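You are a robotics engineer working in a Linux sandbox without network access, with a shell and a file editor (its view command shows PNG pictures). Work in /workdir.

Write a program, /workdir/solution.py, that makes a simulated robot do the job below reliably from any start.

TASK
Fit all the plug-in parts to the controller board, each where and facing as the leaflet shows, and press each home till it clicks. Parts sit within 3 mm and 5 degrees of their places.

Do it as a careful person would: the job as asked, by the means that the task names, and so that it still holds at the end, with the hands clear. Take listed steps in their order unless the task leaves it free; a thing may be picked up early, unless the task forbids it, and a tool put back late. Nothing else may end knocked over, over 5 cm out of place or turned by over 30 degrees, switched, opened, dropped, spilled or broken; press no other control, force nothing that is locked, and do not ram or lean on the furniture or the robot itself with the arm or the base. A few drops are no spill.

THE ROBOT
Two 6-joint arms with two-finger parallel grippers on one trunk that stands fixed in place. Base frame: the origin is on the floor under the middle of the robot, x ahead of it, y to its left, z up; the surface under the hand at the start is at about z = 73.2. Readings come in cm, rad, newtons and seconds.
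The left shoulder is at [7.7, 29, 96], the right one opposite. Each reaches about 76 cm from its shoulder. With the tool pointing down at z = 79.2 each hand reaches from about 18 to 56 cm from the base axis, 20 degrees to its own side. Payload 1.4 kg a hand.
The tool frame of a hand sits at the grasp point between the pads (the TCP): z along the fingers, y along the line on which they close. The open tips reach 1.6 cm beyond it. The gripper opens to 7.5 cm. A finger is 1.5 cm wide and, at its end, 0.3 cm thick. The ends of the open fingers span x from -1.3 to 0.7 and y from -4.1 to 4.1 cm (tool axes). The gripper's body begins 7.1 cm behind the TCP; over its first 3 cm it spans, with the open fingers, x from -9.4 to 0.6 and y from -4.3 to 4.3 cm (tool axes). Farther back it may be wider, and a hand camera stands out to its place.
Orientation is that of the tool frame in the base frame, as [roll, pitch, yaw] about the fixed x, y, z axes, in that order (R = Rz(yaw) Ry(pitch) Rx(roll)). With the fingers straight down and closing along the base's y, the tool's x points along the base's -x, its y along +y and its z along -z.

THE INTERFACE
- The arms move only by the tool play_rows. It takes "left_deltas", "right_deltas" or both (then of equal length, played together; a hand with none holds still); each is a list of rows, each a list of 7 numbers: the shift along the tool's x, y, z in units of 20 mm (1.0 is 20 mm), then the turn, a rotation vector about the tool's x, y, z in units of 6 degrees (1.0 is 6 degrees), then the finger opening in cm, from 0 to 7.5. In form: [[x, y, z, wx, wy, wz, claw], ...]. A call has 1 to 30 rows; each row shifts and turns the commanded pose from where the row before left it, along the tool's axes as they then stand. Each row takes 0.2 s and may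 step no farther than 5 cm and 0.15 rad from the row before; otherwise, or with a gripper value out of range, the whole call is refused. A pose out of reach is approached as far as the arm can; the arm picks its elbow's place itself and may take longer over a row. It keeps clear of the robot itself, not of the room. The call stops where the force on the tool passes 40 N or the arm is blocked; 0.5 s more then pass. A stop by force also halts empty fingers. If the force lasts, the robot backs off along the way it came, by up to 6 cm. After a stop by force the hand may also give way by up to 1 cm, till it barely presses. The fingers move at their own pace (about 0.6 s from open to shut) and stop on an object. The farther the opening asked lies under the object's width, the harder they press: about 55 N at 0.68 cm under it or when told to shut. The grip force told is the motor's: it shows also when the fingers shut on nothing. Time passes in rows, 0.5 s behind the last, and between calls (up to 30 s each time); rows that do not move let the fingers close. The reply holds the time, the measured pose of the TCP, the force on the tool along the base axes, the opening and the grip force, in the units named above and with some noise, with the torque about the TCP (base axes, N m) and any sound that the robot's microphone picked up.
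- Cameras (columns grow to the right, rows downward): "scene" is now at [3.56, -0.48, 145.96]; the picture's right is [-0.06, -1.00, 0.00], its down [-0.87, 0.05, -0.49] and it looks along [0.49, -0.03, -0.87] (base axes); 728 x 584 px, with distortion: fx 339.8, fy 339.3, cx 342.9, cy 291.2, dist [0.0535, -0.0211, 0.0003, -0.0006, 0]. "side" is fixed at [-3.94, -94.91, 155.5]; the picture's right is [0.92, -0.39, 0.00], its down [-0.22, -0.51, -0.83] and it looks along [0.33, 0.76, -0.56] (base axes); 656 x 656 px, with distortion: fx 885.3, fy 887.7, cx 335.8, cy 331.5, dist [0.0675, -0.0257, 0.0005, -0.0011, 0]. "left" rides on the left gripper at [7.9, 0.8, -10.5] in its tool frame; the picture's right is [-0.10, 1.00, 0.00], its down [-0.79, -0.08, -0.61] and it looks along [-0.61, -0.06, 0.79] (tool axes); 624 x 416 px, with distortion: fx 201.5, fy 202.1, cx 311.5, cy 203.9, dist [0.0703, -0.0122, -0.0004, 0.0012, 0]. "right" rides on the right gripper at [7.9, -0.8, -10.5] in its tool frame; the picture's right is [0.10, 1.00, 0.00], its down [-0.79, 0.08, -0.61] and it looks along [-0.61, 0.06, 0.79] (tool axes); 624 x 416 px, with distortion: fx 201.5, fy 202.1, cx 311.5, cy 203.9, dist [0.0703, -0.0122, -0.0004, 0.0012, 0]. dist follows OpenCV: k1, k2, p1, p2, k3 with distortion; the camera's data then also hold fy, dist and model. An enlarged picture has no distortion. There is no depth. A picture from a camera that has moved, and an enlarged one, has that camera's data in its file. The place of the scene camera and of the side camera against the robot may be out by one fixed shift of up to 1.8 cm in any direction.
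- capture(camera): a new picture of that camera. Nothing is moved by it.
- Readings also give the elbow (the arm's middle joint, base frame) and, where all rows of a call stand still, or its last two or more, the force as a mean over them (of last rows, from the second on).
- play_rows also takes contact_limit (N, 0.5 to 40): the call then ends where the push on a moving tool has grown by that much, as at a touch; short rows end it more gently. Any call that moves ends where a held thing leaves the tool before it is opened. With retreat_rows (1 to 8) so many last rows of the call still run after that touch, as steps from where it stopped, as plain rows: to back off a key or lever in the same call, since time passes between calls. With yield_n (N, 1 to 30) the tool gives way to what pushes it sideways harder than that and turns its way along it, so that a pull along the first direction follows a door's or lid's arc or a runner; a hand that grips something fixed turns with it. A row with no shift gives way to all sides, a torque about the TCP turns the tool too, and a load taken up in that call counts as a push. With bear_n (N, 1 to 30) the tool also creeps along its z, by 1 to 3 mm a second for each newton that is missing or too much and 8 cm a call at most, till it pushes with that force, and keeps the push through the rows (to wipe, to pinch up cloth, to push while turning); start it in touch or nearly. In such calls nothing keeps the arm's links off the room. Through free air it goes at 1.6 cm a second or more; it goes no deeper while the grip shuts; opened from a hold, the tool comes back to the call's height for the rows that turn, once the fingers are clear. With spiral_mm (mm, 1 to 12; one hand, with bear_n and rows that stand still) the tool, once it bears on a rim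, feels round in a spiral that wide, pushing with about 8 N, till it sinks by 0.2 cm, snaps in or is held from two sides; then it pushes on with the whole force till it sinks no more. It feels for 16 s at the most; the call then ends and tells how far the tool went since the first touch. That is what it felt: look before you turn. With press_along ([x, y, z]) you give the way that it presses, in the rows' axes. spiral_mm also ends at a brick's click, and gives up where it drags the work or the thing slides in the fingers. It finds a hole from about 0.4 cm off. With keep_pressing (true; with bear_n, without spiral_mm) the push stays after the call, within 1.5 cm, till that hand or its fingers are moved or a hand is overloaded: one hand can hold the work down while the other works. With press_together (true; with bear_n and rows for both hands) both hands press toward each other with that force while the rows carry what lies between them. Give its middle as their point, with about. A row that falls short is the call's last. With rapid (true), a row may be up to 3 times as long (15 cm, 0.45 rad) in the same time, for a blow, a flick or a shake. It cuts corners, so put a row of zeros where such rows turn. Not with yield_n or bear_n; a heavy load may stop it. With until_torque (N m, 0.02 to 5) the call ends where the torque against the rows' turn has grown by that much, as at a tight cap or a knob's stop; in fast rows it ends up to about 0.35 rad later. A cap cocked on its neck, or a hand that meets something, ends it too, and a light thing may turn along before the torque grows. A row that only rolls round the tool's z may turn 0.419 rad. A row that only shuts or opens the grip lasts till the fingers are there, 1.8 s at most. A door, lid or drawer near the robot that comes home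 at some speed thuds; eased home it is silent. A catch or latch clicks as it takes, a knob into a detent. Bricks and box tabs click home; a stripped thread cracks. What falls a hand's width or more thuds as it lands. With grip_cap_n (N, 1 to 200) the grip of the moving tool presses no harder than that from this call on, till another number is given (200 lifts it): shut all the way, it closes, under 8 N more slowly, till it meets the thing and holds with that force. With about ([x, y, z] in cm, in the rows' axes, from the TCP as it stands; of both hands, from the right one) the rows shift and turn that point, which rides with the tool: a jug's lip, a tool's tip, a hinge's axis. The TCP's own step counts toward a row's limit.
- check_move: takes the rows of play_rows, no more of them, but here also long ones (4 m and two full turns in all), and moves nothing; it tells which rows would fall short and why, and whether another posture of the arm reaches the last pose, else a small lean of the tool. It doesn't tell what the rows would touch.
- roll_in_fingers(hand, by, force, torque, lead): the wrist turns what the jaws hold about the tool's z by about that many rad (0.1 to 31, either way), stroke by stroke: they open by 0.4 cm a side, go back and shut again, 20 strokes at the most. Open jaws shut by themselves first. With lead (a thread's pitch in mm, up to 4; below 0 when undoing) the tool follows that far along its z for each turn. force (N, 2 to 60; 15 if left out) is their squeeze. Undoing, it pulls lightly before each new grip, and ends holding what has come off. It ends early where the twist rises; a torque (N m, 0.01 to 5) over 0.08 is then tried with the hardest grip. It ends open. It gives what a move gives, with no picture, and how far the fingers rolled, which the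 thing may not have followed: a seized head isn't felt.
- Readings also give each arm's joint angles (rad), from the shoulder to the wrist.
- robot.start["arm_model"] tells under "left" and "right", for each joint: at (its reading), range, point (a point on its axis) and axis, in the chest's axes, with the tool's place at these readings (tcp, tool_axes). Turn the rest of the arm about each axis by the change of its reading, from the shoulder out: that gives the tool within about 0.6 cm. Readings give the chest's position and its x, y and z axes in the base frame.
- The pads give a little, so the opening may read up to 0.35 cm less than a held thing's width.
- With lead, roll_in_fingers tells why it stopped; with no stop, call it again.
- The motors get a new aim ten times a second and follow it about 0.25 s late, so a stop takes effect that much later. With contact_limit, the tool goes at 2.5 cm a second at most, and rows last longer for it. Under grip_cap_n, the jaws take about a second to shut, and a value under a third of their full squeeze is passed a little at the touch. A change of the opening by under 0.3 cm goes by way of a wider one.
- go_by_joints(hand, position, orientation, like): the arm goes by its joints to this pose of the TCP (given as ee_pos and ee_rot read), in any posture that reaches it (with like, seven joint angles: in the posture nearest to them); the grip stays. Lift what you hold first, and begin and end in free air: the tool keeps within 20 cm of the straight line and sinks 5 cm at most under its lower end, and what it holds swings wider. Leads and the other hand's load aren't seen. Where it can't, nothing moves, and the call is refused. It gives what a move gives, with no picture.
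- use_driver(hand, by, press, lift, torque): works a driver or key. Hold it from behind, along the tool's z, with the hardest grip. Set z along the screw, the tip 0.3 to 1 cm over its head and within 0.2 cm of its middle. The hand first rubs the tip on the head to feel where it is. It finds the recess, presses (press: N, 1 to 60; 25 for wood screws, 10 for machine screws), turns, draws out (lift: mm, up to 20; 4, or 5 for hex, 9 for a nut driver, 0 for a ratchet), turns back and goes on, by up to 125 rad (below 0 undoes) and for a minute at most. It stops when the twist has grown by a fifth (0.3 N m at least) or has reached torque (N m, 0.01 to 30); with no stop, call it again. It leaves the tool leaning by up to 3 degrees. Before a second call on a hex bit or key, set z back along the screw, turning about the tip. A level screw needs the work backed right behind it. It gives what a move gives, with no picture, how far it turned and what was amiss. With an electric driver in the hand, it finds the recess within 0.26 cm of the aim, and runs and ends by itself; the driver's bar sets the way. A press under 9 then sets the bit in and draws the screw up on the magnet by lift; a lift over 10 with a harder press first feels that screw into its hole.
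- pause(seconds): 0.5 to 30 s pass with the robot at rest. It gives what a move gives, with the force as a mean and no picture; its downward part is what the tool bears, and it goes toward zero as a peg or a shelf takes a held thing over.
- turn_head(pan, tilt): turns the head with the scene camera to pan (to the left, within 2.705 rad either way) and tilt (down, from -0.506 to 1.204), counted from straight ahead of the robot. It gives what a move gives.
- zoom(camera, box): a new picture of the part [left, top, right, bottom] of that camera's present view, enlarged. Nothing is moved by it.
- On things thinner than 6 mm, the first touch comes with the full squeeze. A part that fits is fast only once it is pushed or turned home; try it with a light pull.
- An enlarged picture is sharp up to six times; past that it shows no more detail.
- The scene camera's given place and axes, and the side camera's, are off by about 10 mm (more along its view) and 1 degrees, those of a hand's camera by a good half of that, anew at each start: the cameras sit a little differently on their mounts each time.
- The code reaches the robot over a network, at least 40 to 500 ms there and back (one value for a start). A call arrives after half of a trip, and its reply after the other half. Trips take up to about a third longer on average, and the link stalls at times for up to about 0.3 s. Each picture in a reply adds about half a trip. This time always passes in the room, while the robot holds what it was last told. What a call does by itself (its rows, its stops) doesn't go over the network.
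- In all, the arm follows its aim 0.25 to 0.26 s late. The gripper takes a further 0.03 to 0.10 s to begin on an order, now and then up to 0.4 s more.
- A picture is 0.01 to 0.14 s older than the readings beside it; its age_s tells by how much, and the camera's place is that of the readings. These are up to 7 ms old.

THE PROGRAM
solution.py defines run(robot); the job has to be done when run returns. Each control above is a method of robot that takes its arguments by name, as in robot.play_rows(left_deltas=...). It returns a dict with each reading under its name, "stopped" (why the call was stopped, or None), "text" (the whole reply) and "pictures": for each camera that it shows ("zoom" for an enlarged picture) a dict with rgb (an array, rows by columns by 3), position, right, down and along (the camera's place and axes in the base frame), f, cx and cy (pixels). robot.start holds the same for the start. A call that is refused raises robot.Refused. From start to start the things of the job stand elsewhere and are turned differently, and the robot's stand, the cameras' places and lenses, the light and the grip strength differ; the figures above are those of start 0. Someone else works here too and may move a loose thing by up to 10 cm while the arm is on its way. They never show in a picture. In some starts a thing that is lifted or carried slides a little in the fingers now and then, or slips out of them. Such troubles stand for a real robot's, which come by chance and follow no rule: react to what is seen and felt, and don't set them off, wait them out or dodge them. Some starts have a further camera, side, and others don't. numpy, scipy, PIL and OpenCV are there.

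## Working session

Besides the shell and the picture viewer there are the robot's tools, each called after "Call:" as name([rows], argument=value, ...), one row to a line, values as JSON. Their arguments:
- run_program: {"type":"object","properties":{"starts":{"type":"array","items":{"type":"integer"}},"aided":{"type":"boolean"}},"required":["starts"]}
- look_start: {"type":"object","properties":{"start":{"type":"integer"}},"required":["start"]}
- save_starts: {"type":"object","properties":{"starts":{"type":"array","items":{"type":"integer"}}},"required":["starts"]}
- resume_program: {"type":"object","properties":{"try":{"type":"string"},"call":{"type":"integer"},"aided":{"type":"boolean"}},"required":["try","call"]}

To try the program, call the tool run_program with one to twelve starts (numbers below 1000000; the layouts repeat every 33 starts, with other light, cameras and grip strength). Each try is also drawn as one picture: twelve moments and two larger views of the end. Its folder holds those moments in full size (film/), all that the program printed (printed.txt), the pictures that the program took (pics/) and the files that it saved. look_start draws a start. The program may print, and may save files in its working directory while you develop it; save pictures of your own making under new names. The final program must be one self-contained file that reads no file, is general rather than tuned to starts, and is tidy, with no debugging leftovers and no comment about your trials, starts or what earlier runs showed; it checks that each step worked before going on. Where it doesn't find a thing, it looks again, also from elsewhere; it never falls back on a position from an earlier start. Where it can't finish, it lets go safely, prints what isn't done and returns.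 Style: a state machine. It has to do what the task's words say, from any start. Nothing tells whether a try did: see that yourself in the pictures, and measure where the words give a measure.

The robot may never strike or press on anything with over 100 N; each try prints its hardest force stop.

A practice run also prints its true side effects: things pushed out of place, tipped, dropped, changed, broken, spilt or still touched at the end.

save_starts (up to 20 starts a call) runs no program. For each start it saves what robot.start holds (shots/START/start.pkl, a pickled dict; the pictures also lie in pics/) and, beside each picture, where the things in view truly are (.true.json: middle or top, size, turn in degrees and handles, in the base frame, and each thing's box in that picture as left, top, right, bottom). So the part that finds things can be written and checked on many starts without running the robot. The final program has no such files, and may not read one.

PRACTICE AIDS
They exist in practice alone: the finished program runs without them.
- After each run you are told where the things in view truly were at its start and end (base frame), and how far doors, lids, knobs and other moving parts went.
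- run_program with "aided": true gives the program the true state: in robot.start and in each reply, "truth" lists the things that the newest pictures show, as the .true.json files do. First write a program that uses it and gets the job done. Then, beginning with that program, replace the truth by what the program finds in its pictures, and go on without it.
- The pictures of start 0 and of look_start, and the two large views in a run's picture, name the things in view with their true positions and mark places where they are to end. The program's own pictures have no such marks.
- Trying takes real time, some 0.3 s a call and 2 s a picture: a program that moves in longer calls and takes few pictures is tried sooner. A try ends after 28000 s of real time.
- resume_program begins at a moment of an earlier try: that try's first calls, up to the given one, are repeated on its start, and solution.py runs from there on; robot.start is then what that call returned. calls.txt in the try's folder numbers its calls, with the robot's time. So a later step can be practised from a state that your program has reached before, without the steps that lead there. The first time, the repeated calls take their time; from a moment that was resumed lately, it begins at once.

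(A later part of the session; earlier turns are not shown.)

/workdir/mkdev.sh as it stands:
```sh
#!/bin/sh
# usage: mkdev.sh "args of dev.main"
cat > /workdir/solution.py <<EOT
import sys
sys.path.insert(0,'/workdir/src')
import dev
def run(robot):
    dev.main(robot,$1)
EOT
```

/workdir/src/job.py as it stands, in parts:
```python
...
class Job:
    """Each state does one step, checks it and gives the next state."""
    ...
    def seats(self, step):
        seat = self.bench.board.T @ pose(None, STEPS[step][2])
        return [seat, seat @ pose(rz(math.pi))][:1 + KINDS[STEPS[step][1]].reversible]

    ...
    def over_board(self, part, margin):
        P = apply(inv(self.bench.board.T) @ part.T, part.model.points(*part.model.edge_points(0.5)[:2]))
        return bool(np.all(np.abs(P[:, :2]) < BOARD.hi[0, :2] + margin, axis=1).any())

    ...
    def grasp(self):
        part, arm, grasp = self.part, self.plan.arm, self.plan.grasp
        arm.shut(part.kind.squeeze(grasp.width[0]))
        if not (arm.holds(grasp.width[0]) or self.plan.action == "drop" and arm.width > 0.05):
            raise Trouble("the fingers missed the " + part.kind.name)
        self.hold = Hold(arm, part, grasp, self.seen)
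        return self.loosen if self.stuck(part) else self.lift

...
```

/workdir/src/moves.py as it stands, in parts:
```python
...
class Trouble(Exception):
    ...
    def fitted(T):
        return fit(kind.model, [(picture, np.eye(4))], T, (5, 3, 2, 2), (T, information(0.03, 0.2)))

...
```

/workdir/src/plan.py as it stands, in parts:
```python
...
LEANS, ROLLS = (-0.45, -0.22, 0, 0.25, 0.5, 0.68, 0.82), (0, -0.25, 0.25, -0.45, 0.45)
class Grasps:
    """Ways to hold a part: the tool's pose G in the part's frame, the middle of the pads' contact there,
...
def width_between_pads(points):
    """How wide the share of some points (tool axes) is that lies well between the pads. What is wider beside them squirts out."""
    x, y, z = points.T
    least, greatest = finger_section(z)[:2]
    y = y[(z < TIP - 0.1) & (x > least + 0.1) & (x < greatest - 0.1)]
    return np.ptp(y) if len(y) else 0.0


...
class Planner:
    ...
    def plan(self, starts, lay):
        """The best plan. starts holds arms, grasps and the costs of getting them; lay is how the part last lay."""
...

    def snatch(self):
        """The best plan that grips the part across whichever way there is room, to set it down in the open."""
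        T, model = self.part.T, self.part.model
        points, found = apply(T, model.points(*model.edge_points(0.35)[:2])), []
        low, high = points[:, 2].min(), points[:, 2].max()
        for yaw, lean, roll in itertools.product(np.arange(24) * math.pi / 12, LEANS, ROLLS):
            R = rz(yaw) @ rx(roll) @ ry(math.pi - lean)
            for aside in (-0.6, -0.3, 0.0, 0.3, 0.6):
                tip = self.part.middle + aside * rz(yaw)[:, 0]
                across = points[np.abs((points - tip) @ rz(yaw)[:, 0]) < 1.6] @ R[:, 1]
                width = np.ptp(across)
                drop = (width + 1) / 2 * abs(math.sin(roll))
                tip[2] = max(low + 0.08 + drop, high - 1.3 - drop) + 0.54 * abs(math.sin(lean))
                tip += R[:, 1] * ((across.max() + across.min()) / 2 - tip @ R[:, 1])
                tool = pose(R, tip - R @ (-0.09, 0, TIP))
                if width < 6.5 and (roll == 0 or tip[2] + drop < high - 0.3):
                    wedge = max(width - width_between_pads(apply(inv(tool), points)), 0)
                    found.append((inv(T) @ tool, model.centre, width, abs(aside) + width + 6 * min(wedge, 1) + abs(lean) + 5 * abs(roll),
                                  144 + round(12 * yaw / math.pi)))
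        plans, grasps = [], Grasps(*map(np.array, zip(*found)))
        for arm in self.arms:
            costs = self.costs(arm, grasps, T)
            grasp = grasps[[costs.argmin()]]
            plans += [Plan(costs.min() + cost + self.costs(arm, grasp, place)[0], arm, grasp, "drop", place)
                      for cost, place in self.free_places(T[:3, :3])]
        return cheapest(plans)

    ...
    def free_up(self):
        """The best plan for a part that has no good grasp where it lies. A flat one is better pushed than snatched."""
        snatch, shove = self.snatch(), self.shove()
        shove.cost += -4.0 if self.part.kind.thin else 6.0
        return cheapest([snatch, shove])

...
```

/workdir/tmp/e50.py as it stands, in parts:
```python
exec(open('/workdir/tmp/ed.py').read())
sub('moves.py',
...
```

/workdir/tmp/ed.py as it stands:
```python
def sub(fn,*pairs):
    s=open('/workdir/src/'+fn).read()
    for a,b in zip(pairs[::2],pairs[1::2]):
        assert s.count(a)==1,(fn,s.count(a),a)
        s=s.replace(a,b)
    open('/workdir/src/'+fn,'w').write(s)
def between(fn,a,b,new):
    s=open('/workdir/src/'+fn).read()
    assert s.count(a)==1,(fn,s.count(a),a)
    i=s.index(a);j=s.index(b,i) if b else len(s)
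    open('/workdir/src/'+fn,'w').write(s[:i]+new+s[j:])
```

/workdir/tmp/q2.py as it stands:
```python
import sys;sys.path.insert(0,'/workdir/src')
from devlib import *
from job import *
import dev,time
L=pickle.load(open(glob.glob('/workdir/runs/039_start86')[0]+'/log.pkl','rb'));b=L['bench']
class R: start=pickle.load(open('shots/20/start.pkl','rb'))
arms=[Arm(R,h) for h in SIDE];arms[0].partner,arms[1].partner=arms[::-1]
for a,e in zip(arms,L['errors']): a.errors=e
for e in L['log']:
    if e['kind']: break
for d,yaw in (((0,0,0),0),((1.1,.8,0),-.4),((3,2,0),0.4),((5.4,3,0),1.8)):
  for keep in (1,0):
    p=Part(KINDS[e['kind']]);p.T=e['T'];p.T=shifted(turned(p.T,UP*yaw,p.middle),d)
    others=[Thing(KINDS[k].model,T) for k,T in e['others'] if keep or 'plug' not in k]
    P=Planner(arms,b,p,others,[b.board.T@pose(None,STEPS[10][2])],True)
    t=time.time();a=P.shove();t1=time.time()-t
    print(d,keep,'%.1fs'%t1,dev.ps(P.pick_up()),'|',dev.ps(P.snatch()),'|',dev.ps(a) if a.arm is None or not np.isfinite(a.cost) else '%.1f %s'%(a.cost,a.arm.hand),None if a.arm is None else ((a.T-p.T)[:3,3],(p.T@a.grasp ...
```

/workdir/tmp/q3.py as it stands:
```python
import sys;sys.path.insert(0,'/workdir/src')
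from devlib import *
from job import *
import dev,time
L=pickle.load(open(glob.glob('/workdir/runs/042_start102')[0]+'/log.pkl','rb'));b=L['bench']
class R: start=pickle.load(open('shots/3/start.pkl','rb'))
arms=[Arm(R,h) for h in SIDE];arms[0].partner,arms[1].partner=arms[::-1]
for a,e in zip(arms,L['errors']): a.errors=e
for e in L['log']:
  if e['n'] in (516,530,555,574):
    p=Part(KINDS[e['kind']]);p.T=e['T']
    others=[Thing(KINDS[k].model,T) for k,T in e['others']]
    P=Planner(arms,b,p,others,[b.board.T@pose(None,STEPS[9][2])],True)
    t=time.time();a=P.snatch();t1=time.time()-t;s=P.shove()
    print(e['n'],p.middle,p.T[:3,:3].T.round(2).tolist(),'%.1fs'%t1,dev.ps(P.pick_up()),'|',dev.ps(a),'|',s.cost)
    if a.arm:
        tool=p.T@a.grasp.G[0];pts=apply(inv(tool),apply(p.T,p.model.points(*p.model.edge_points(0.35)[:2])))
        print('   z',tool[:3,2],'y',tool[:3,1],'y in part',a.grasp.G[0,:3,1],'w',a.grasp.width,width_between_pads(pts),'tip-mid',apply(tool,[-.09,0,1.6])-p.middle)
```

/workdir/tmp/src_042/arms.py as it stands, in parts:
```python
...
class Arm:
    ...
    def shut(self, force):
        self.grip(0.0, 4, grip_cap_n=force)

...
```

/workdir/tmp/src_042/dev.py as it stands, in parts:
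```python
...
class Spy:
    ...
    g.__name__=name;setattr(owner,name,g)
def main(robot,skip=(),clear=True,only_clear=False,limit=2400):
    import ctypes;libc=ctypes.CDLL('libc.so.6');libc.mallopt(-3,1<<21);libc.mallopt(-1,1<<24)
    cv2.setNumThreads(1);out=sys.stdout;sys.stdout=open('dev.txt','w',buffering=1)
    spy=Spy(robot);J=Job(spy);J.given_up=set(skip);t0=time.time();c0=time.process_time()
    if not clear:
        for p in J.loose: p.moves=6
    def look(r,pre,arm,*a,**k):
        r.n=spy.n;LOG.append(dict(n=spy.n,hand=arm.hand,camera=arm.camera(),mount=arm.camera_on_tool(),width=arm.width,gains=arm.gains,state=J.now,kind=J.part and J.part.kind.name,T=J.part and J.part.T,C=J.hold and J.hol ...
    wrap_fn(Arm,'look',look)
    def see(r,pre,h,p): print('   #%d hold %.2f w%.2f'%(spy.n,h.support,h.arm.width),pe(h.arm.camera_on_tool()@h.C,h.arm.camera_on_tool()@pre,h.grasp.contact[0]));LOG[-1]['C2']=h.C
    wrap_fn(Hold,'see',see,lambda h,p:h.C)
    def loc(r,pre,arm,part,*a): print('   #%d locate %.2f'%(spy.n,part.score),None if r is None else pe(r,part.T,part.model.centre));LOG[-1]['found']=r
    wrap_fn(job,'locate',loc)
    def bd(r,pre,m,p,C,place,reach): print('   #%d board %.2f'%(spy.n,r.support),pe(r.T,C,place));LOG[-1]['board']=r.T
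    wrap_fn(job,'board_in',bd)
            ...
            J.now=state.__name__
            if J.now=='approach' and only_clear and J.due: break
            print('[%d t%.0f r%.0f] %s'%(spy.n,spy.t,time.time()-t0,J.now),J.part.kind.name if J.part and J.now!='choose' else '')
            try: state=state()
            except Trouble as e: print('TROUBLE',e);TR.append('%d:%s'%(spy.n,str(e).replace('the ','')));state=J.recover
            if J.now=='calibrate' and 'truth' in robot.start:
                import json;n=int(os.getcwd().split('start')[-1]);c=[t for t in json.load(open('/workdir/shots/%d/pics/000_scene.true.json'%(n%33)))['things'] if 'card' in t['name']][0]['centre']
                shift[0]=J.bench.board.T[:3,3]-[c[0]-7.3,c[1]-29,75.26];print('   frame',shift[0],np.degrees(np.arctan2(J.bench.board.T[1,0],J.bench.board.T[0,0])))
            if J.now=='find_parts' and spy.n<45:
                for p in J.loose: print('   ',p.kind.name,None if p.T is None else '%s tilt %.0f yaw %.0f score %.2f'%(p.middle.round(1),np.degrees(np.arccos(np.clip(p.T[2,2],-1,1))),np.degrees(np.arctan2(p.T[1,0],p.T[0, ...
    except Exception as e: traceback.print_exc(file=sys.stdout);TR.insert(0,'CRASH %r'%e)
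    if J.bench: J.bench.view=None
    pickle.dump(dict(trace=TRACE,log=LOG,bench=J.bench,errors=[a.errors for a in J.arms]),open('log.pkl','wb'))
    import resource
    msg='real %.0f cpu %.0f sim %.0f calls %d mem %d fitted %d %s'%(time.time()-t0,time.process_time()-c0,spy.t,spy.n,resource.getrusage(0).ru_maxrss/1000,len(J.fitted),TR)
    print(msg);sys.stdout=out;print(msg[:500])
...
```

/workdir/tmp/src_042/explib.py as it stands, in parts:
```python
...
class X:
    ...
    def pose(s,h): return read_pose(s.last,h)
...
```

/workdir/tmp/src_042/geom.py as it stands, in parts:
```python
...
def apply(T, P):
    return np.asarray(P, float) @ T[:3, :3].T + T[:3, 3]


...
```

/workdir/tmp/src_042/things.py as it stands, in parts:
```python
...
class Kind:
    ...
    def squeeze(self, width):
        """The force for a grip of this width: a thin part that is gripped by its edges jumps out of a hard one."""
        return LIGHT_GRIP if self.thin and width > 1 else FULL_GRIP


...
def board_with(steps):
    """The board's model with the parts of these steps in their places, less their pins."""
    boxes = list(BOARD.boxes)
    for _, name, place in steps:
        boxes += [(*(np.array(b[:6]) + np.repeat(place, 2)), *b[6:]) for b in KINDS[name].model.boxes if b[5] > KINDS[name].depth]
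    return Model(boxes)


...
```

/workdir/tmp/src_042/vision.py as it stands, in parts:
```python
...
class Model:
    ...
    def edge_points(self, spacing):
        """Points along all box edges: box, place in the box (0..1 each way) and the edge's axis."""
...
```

```bash
cd /workdir && grep -n "LIGHT_GRIP" src/*.py | head; cat > tmp/e51.py <<'E'
exec(open('/workdir/tmp/ed.py').read())
between('plan.py','    def snatch(self):','        plans, grasps = [], Grasps(*map','''    def snatch(self):
        """The best plan that grips the part across whichever way there is room, to set it down in the open."""
        T, model = self.part.T, self.part.model
        points, found = apply(T, model.points(*model.edge_points(0.35)[:2])), []
        low, high = points[:, 2].min(), points[:, 2].max()
        level = T[:3, np.argmin(np.abs(T[2, :3]))]
        for step, lean, roll in itertools.product(range(24), LEANS, ROLLS):
            yaw = math.atan2(level[1], level[0]) + step * math.pi / 12
            R = rz(yaw) @ rx(roll) @ ry(math.pi - lean)
            skew = math.acos(min(np.abs(rz(yaw)[:, 1] @ T[:3, :3]).max(), 1))
            for aside in (-0.6, -0.3, 0.0, 0.3, 0.6):
                tip = self.part.middle + aside * rz(yaw)[:, 0]
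                across = points[np.abs((points - tip) @ rz(yaw)[:, 0]) < 1.6] @ R[:, 1]
                width = np.ptp(across)
                drop = (width + 1) / 2 * abs(math.sin(roll))
                tip[2] = max(low + 0.08 + drop, high - 1.3 - drop) + 0.54 * abs(math.sin(lean))
                tip += R[:, 1] * ((across.max() + across.min()) / 2 - tip @ R[:, 1])
                tool = pose(R, tip - R @ (-0.09, 0, TIP))
                if width < 6.5 and (roll == 0 or tip[2] + drop < high - 0.3):
                    wedge = np.clip(width - width_between_pads(apply(inv(tool), points)), 0, 0.5)
                    cost = abs(aside) + width + 4 * wedge + 12 * skew ** 2 + abs(lean) + 5 * abs(roll)
                    found.append((inv(T) @ tool, model.centre, width, cost, 144 + step))
''')
sub('plan.py',"shove.cost += -4.0 if self.part.kind.thin else 6.0","shove.cost += -4.0 if self.part.kind.thin else 5.0")
sub('job.py',"        arm.shut(part.kind.squeeze(grasp.width[0]))\n",
"        arm.shut(LIGHT_GRIP if self.plan.action == \"drop\" and not self.over_board(part, 0.3) else part.kind.squeeze(grasp.width[0]))\n")
E
python tmp/e51.py; python tmp/q3.py; python tmp/q2.py; ./mkdev.sh "skip=set(range(13))-{9},clear=False,limit=500"
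```

```text
src/things.py:9:LIGHT_GRIP, FULL_GRIP = 15, 200
src/things.py:124:        return LIGHT_GRIP if self.thin and width > 1 else FULL_GRIP
516 [ 65.47 -35.38  74.21] [[0.26, 0.97, 0.0], [-0.97, 0.26, 0.0], [-0.0, -0.0, 1.0]] 0.8s 4.8 r x-30+ tip[0.0, -0.31, 1.14] put [34. -7. 73.] | 4.6 r ?+90- tip[-0.0, -0.01, 1.01] drop [34. -7. 73.] | 2.3565193941491183
   z [ 0.46 -0.12 -0.88] y [ 0.26  0.97 -0.  ] y in part [ 1. -0. -0.] w [1.09] 1.0907911475981464 tip-mid [-0.   -0.   -0.01]
530 [ 62.84 -44.85  73.73] [[0.0, -0.0, -1.0], [-0.77, 0.63, -0.0], [0.63, 0.77, 0.0]] 0.3s NONE | 6.6 r ?+135- tip[0.21, -0.01, 1.03] drop [35. -7. 74.] | 2.9298656615061613
   z [ 0.37 -0.3  -0.88] y [0.63 0.77 0.  ] y in part [0. 0. 1.] w [2.05] 2.0543621383646165 tip-mid [-0.   -0.   -0.21]
555 [ 72.96 -45.13  73.93] [[-0.98, -0.18, -0.0], [0.0, -0.0, -1.0], [0.18, -0.98, 0.0]] 0.4s NONE | 12.9 r ?+75+ tip[0.29, 0.14, 0.96] drop [33. -7. 74.] | inf
   z [ 0.73 -0.06 -0.68] y [0.08 1.   0.  ] y in part [-0.26 -0.   -0.97] w [2.24] 2.0725434493361092 tip-mid [-0.3   0.02 -0.15]
574 [ 72.96 -45.13  73.95] [[-0.99, -0.17, 0.02], [-0.02, 0.0, -1.0], [0.17, -0.99, -0.01]] 0.5s NONE | 12.9 r ?+30+ tip[0.29, 0.15, 0.96] drop [33. -7. 74.] | inf
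   z [ 0.73 -0.07 -0.68] y [0.1 1.  0. ] y in part [-0.26  0.   -0.97] w [2.24] 2.07275375500501 tip-mid [-0.3   0.02 -0.15]
(0, 0, 0) 1 0.8s NONE | 20.0 r ?+75- tip[-0.06, 0.26, 1.06] drop [28. 18. 74.] | 3.7 right (array([-2.83, -2.83,  0.  ]), array([ 0.43,  0.43, -0.8 ]), array([0.56, 0.56, 0.61]), array([0.2]))
(0, 0, 0) 0 1.2s NONE | 20.0 r ?+75- tip[-0.06, 0.26, 1.06] drop [28. 18. 74.] | 3.6 right (array([-9.24, -3.83,  0.  ]), array([ 0.4 ,  0.17, -0.9 ]), array([0.83, 0.34, 0.43]), array([0.2]))
(1.1, 0.8, 0) 1 0.8s NONE | 14.0 r ?+90- tip[0.3, 0.27, 0.97] drop [28.  3. 74.] | 4.2 right (array([-4.95, -4.95,  0.  ]), array([ 0.43,  0.43, -0.8 ]), array([0.56, 0.56, 0.61]), array([0.2]))
(1.1, 0.8, 0) 0 0.7s NONE | 14.0 r ?+90- tip[0.3, 0.27, 0.97] drop [28.  3. 74.] | 4.0 right (array([-9.24, -3.83,  0.  ]), array([ 0.56,  0.23, -0.8 ]), array([0.74, 0.3 , 0.61]), array([0.2]))
(3, 2, 0) 1 0.6s NONE | NONE | 9.3 right (array([-10.,   0.,   0.]), array([ 0.63,  0.33, -0.7 ]), array([0.27, 0.75, 0.61]), array([0.2]))
(3, 2, 0) 0 0.7s NONE | NONE | 9.3 right (array([-10.,   0.,   0.]), array([ 0.63,  0.33, -0.7 ]), array([0.27, 0.75, 0.61]), array([0.2]))
(5.4, 3, 0) 1 0.2s NONE | NONE | NONE None
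(5.4, 3, 0) 0 0.2s NONE | NONE | NONE None
```

Call:
run_program(starts=[102,135,168])

```text
start 102: the program ran to its end; ended at 168 s after 75 calls; force stops 0; side effects: none; picture: runs/043_start102/film.png
truly, at the start (base frame, cm): stepper driver middle [30.2, -4.4, 74.3], turned 18.0 degrees; stepper driver middle [62.0, 19.0, 74.3], turned 68.0 degrees; stepper driver middle [43.6, -1.2, 75.3], turned 16.0 degrees; stepper driver middle [56.6, 0.6, 74.0], turned 162.0 degrees; processor module middle [37.9, 29.8, 74.1], turned -112.0 degrees; relay middle [57.9, 6.6, 74.9], turned -4.0 degrees; memory card middle [54.8, 23.0, 75.0], turned -90.0 degrees; terminal plug middle [33.0, -24.2, 74.2], turned -87.0 degrees; terminal plug middle [58.5, -33.5, 74.2], turned 53.0 degrees; terminal plug middle [63.9, -37.7, 74.2], turned 72.0 degrees; flat fuse middle [29.6, -38.7, 73.4], turned -51.0 degrees; flat fuse middle [38.3, -2.9, 73.4], turned 122.0 degrees; fan bridge middle [51.3, -15.8, 74.9], turned 34.0 degrees; scrap tray middle [50.5, -56.0, 74.6], turned -90.0 degrees
truly, at the end (base frame, cm): stepper driver middle [30.2, -4.4, 74.3], turned 18.0 degrees; stepper driver middle [62.0, 19.0, 74.3], turned 68.0 degrees; stepper driver middle [43.6, -1.2, 75.3], turned 16.0 degrees; stepper driver middle [56.6, 0.6, 74.0], turned 162.0 degrees; processor module middle [37.9, 29.8, 74.1], turned -112.0 degrees; relay middle [57.9, 6.6, 74.9], turned -4.0 degrees; memory card middle [54.8, 23.0, 75.0], turned -90.0 degrees; terminal plug middle [33.0, -24.2, 74.2], turned -87.0 degrees; terminal plug middle [58.5, -33.5, 74.2], turned 53.0 degrees; terminal plug middle [42.7, -5.5, 76.5], turned -91.0 degrees; flat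 fuse middle [29.6, -38.7, 73.4], turned -51.0 degrees; flat fuse middle [38.3, -2.9, 73.4], turned 122.0 degrees; fan bridge middle [51.3, -15.8, 74.9], turned 34.0 degrees; teal spares box right lid wing middle [36.8, 59.5, 73.3], turned to 0.0 degrees (shut 90.0, open 0.0); teal spares box lid flap middle [47.0, 51.0, 73.3], turned to 0.0 degrees (shut 90.0, open 0.0); nozzle pack middle [47.5, 39.5, 74.1], turned -170.0 degrees
truly, parts that move: teal spares box right lid wing turns from 90 (shut) to 0 (open) degrees: 0 at the start, 0 to 0 on the way, 0 at the end; teal spares box lid flap turns from 90 (shut) to 0 (open) degrees: 0 at the start, 0 to 0 on the way, 0 at the end
real 182 cpu 32 sim 168 calls 75 mem 275 fitted 1 []

start 135: the program ran to its end; ended at 192 s after 96 calls; force stops 0; side effects: none; picture: runs/043_start135/film.png
truly, at the start (base frame, cm): stepper driver middle [30.2, -4.4, 74.3], turned 18.0 degrees; stepper driver middle [62.0, 19.0, 74.3], turned 68.0 degrees; stepper driver middle [43.6, -1.2, 75.3], turned 16.0 degrees; stepper driver middle [56.6, 0.6, 74.0], turned 162.0 degrees; processor module middle [37.9, 29.8, 74.1], turned -112.0 degrees; relay middle [57.9, 6.6, 74.9], turned -4.0 degrees; memory card middle [54.8, 23.0, 75.0], turned -90.0 degrees; terminal plug middle [33.0, -24.2, 74.2], turned -87.0 degrees; terminal plug middle [58.5, -33.5, 74.2], turned 53.0 degrees; terminal plug middle [63.9, -37.7, 74.2], turned 72.0 degrees; flat fuse middle [29.6, -38.7, 73.4], turned -51.0 degrees; flat fuse middle [38.3, -2.9, 73.4], turned 122.0 degrees; fan bridge middle [51.3, -15.8, 74.9], turned 34.0 degrees; nozzle pack middle [47.5, 39.5, 74.1], turned -170.0 degrees; scrap tray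 middle [50.5, -56.0, 74.6], turned -90.0 degrees
truly, at the end (base frame, cm): stepper driver middle [30.2, -4.4, 74.3], turned 18.0 degrees; stepper driver middle [62.0, 19.0, 74.3], turned 68.0 degrees; stepper driver middle [43.6, -1.2, 75.3], turned 16.0 degrees; stepper driver middle [56.6, 0.6, 74.0], turned 162.0 degrees; processor module middle [37.9, 29.8, 74.1], turned -112.0 degrees; relay middle [57.9, 6.6, 74.9], turned -4.0 degrees; memory card middle [54.8, 23.0, 75.0], turned -90.0 degrees; terminal plug middle [33.0, -24.2, 74.2], turned -87.0 degrees; terminal plug middle [58.5, -33.5, 74.2], turned 53.0 degrees; terminal plug middle [42.8, -5.5, 76.5], turned -90.0 degrees; flat fuse middle [29.6, -38.7, 73.4], turned -51.0 degrees; flat fuse middle [38.3, -2.9, 73.4], turned 122.0 degrees; fan bridge middle [51.3, -15.8, 74.9], turned 34.0 degrees; teal spares box right lid wing middle [36.8, 59.5, 73.3], turned to 0.0 degrees (shut 90.0, open 0.0); teal spares box lid flap middle [47.0, 51.0, 73.3], turned to 0.0 degrees (shut 90.0, open 0.0); nozzle pack middle [47.5, 39.5, 74.1], turned -170.0 degrees
truly, parts that move: teal spares box right lid wing turns from 90 (shut) to 0 (open) degrees: 0 at the start, 0 to 0 on the way, 0 at the end; teal spares box lid flap turns from 90 (shut) to 0 (open) degrees: 0 at the start, 0 to 0 on the way, 0 at the end
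real 196 cpu 35 sim 192 calls 96 mem 275 fitted 1 []

start 168: the program ran to its end; ended at 190 s after 102 calls; force stops 0; side effects: none; picture: runs/043_start168/film.png
truly, at the start (base frame, cm): stepper driver middle [30.2, -4.4, 74.3], turned 18.0 degrees; stepper driver middle [62.0, 19.0, 74.3], turned 68.0 degrees; stepper driver middle [43.6, -1.2, 75.3], turned 16.0 degrees; stepper driver middle [56.6, 0.6, 74.0], turned 162.0 degrees; processor module middle [37.9, 29.8, 74.1], turned -112.0 degrees; relay middle [57.9, 6.6, 74.9], turned -4.0 degrees; memory card middle [54.8, 23.0, 75.0], turned -90.0 degrees; terminal plug middle [33.0, -24.2, 74.2], turned -87.0 degrees; terminal plug middle [58.5, -33.5, 74.2], turned 53.0 degrees; terminal plug middle [63.9, -37.7, 74.2], turned 72.0 degrees; flat fuse middle [29.6, -38.7, 73.4], turned -51.0 degrees; flat fuse middle [38.3, -2.9, 73.4], turned 122.0 degrees; fan bridge middle [51.3, -15.8, 74.9], turned 34.0 degrees; nozzle pack middle [47.5, 39.5, 74.1], turned -170.0 degrees; scrap tray middle [50.5, -56.0, 74.6], turned -90.0 degrees
truly, at the end (base frame, cm): stepper driver middle [30.2, -4.4, 74.3], turned 18.0 degrees; stepper driver middle [62.0, 19.0, 74.3], turned 68.0 degrees; stepper driver middle [43.6, -1.2, 75.3], turned 16.0 degrees; stepper driver middle [56.6, 0.6, 74.0], turned 162.0 degrees; processor module middle [37.9, 29.8, 74.1], turned -112.0 degrees; relay middle [57.9, 6.6, 74.9], turned -4.0 degrees; memory card middle [54.8, 23.0, 75.0], turned -90.0 degrees; terminal plug middle [33.0, -24.2, 74.2], turned -87.0 degrees; terminal plug middle [58.5, -33.5, 74.2], turned 53.0 degrees; terminal plug middle [42.8, -5.5, 76.5], turned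 -90.0 degrees; flat fuse middle [29.6, -38.7, 73.4], turned -51.0 degrees; flat fuse middle [38.3, -2.9, 73.4], turned 122.0 degrees; fan bridge middle [51.3, -15.8, 74.9], turned 34.0 degrees; teal spares box right lid wing middle [36.8, 59.5, 73.3], turned to 0.0 degrees (shut 90.0, open 0.0); teal spares box lid flap middle [47.0, 51.0, 73.3], turned to 0.0 degrees (shut 90.0, open 0.0); nozzle pack middle [47.5, 39.5, 74.1], turned -170.0 degrees
truly, parts that move: teal spares box right lid wing turns from 90 (shut) to 0 (open) degrees: 0 at the start, 0 to 0 on the way, 0 at the end; teal spares box lid flap turns from 90 (shut) to 0 (open) degrees: 0 at the start, 0 to 0 on the way, 0 at the end
real 196 cpu 38 sim 190 calls 102 mem 275 fitted 1 []
```

```bash
cd /workdir && cat > tmp/e52.py <<'E'
exec(open('/workdir/tmp/ed.py').read())
sub('dev.py',"only_clear=False,limit=2400):","only_clear=False,limit=2400,fitted=None):",
"    spy=Spy(robot);J=Job(spy)","""    spy=Spy(robot)
    if fitted is not None:
        spy.start=dict(robot.pause(seconds=0.5));spy.start['pictures']={c:robot.capture(camera=c)['pictures'][c] for c in ('scene','left','right')};limit+=spy.start['t']
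    J=Job(spy)""",
"            if J.now=='find_parts' and spy.n<45:","""            if J.now=='calibrate' and fitted:
                for k in fitted:
                    p=next(p for p in J.loose if p.kind.name==STEPS[k][1]);p.T=J.seats(k)[0];J.loose.remove(p);J.fitted[k]=p
                J.board_model=board_with([STEPS[k] for k in J.fitted])
            if J.now=='find_parts' and spy.n<45:""")
E
python tmp/e52.py; ./mkdev.sh "skip={10,11,12},clear=False,limit=500,fitted=range(9)"
```

```text
(no output)
```

Call:
resume_program(try="042_start102", call=519)

```text
start 102: the program ran to its end; ended at 1267 s after 115 calls; force stops 0; side effects: none; picture: runs/044_start102/film.png
truly, at the start (base frame, cm): stepper driver middle [30.2, -4.4, 74.3], turned 18.0 degrees; stepper driver middle [62.0, 19.0, 74.3], turned 68.0 degrees; stepper driver middle [43.6, -1.2, 75.3], turned 16.0 degrees; stepper driver middle [56.6, 0.6, 74.0], turned 162.0 degrees; processor module middle [37.9, 29.8, 74.1], turned -112.0 degrees; relay middle [57.9, 6.6, 74.9], turned -4.0 degrees; memory card middle [54.8, 23.0, 75.0], turned -90.0 degrees; terminal plug middle [33.0, -24.2, 74.2], turned -87.0 degrees; terminal plug middle [58.5, -33.5, 74.2], turned 53.0 degrees; terminal plug middle [63.9, -37.7, 74.2], turned 72.0 degrees; flat fuse middle [29.6, -38.7, 73.4], turned -51.0 degrees; flat fuse middle [38.3, -2.9, 73.4], turned 122.0 degrees; fan bridge middle [51.3, -15.8, 74.9], turned 34.0 degrees; scrap tray middle [50.5, -56.0, 74.6], turned -90.0 degrees
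truly, at the end (base frame, cm): stepper driver middle [51.1, -1.5, 76.6], turned -90.0 degrees; stepper driver middle [51.1, -7.5, 76.6], turned -90.0 degrees; stepper driver middle [51.1, -4.5, 76.6], turned -90.0 degrees; stepper driver middle [51.1, -10.5, 76.6], turned -90.0 degrees; processor module middle [47.1, -1.0, 76.3], turned -90.0 degrees; relay middle [47.1, -6.9, 77.1], turned -90.0 degrees; memory card middle [47.1, -11.8, 76.8], turned -90.0 degrees; terminal plug middle [42.8, 0.6, 76.5], turned -91.0 degrees; terminal plug middle [42.8, -2.6, 76.5], turned -91.0 degrees; terminal plug middle [42.8, -5.5, 76.5], turned -90.0 degrees; flat fuse middle [29.6, -38.7, 73.4], turned -51.0 degrees; flat fuse middle [38.3, -2.9, 73.4], turned 122.0 degrees; fan bridge middle [32.8, 7.9, 74.7], turned 88.0 degrees; teal spares box right lid wing middle [36.8, 59.5, 73.3], turned to 0.0 degrees (shut 90.0, open 0.0); teal spares box lid flap middle [47.0, 51.0, 73.3], turned to 0.0 degrees (shut 90.0, open 0.0); nozzle pack middle [47.5, 39.5, 74.1], turned -170.0 degrees
truly, parts that move: teal spares box right lid wing turns from 90 (shut) to 0 (open) degrees: 0 at the start, 0 to 0 on the way, 0 at the end; teal spares box lid flap turns from 90 (shut) to 0 (open) degrees: 0 at the start, 0 to 0 on the way, 0 at the end
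real 175 cpu 46 sim 1267 calls 111 mem 274 fitted 10 []
```

```bash
cd /workdir && ./mkdev.sh "limit=3200" && rm -rf tmp/src_045 && cp -r src tmp/src_045
```

```text
(no output)
```

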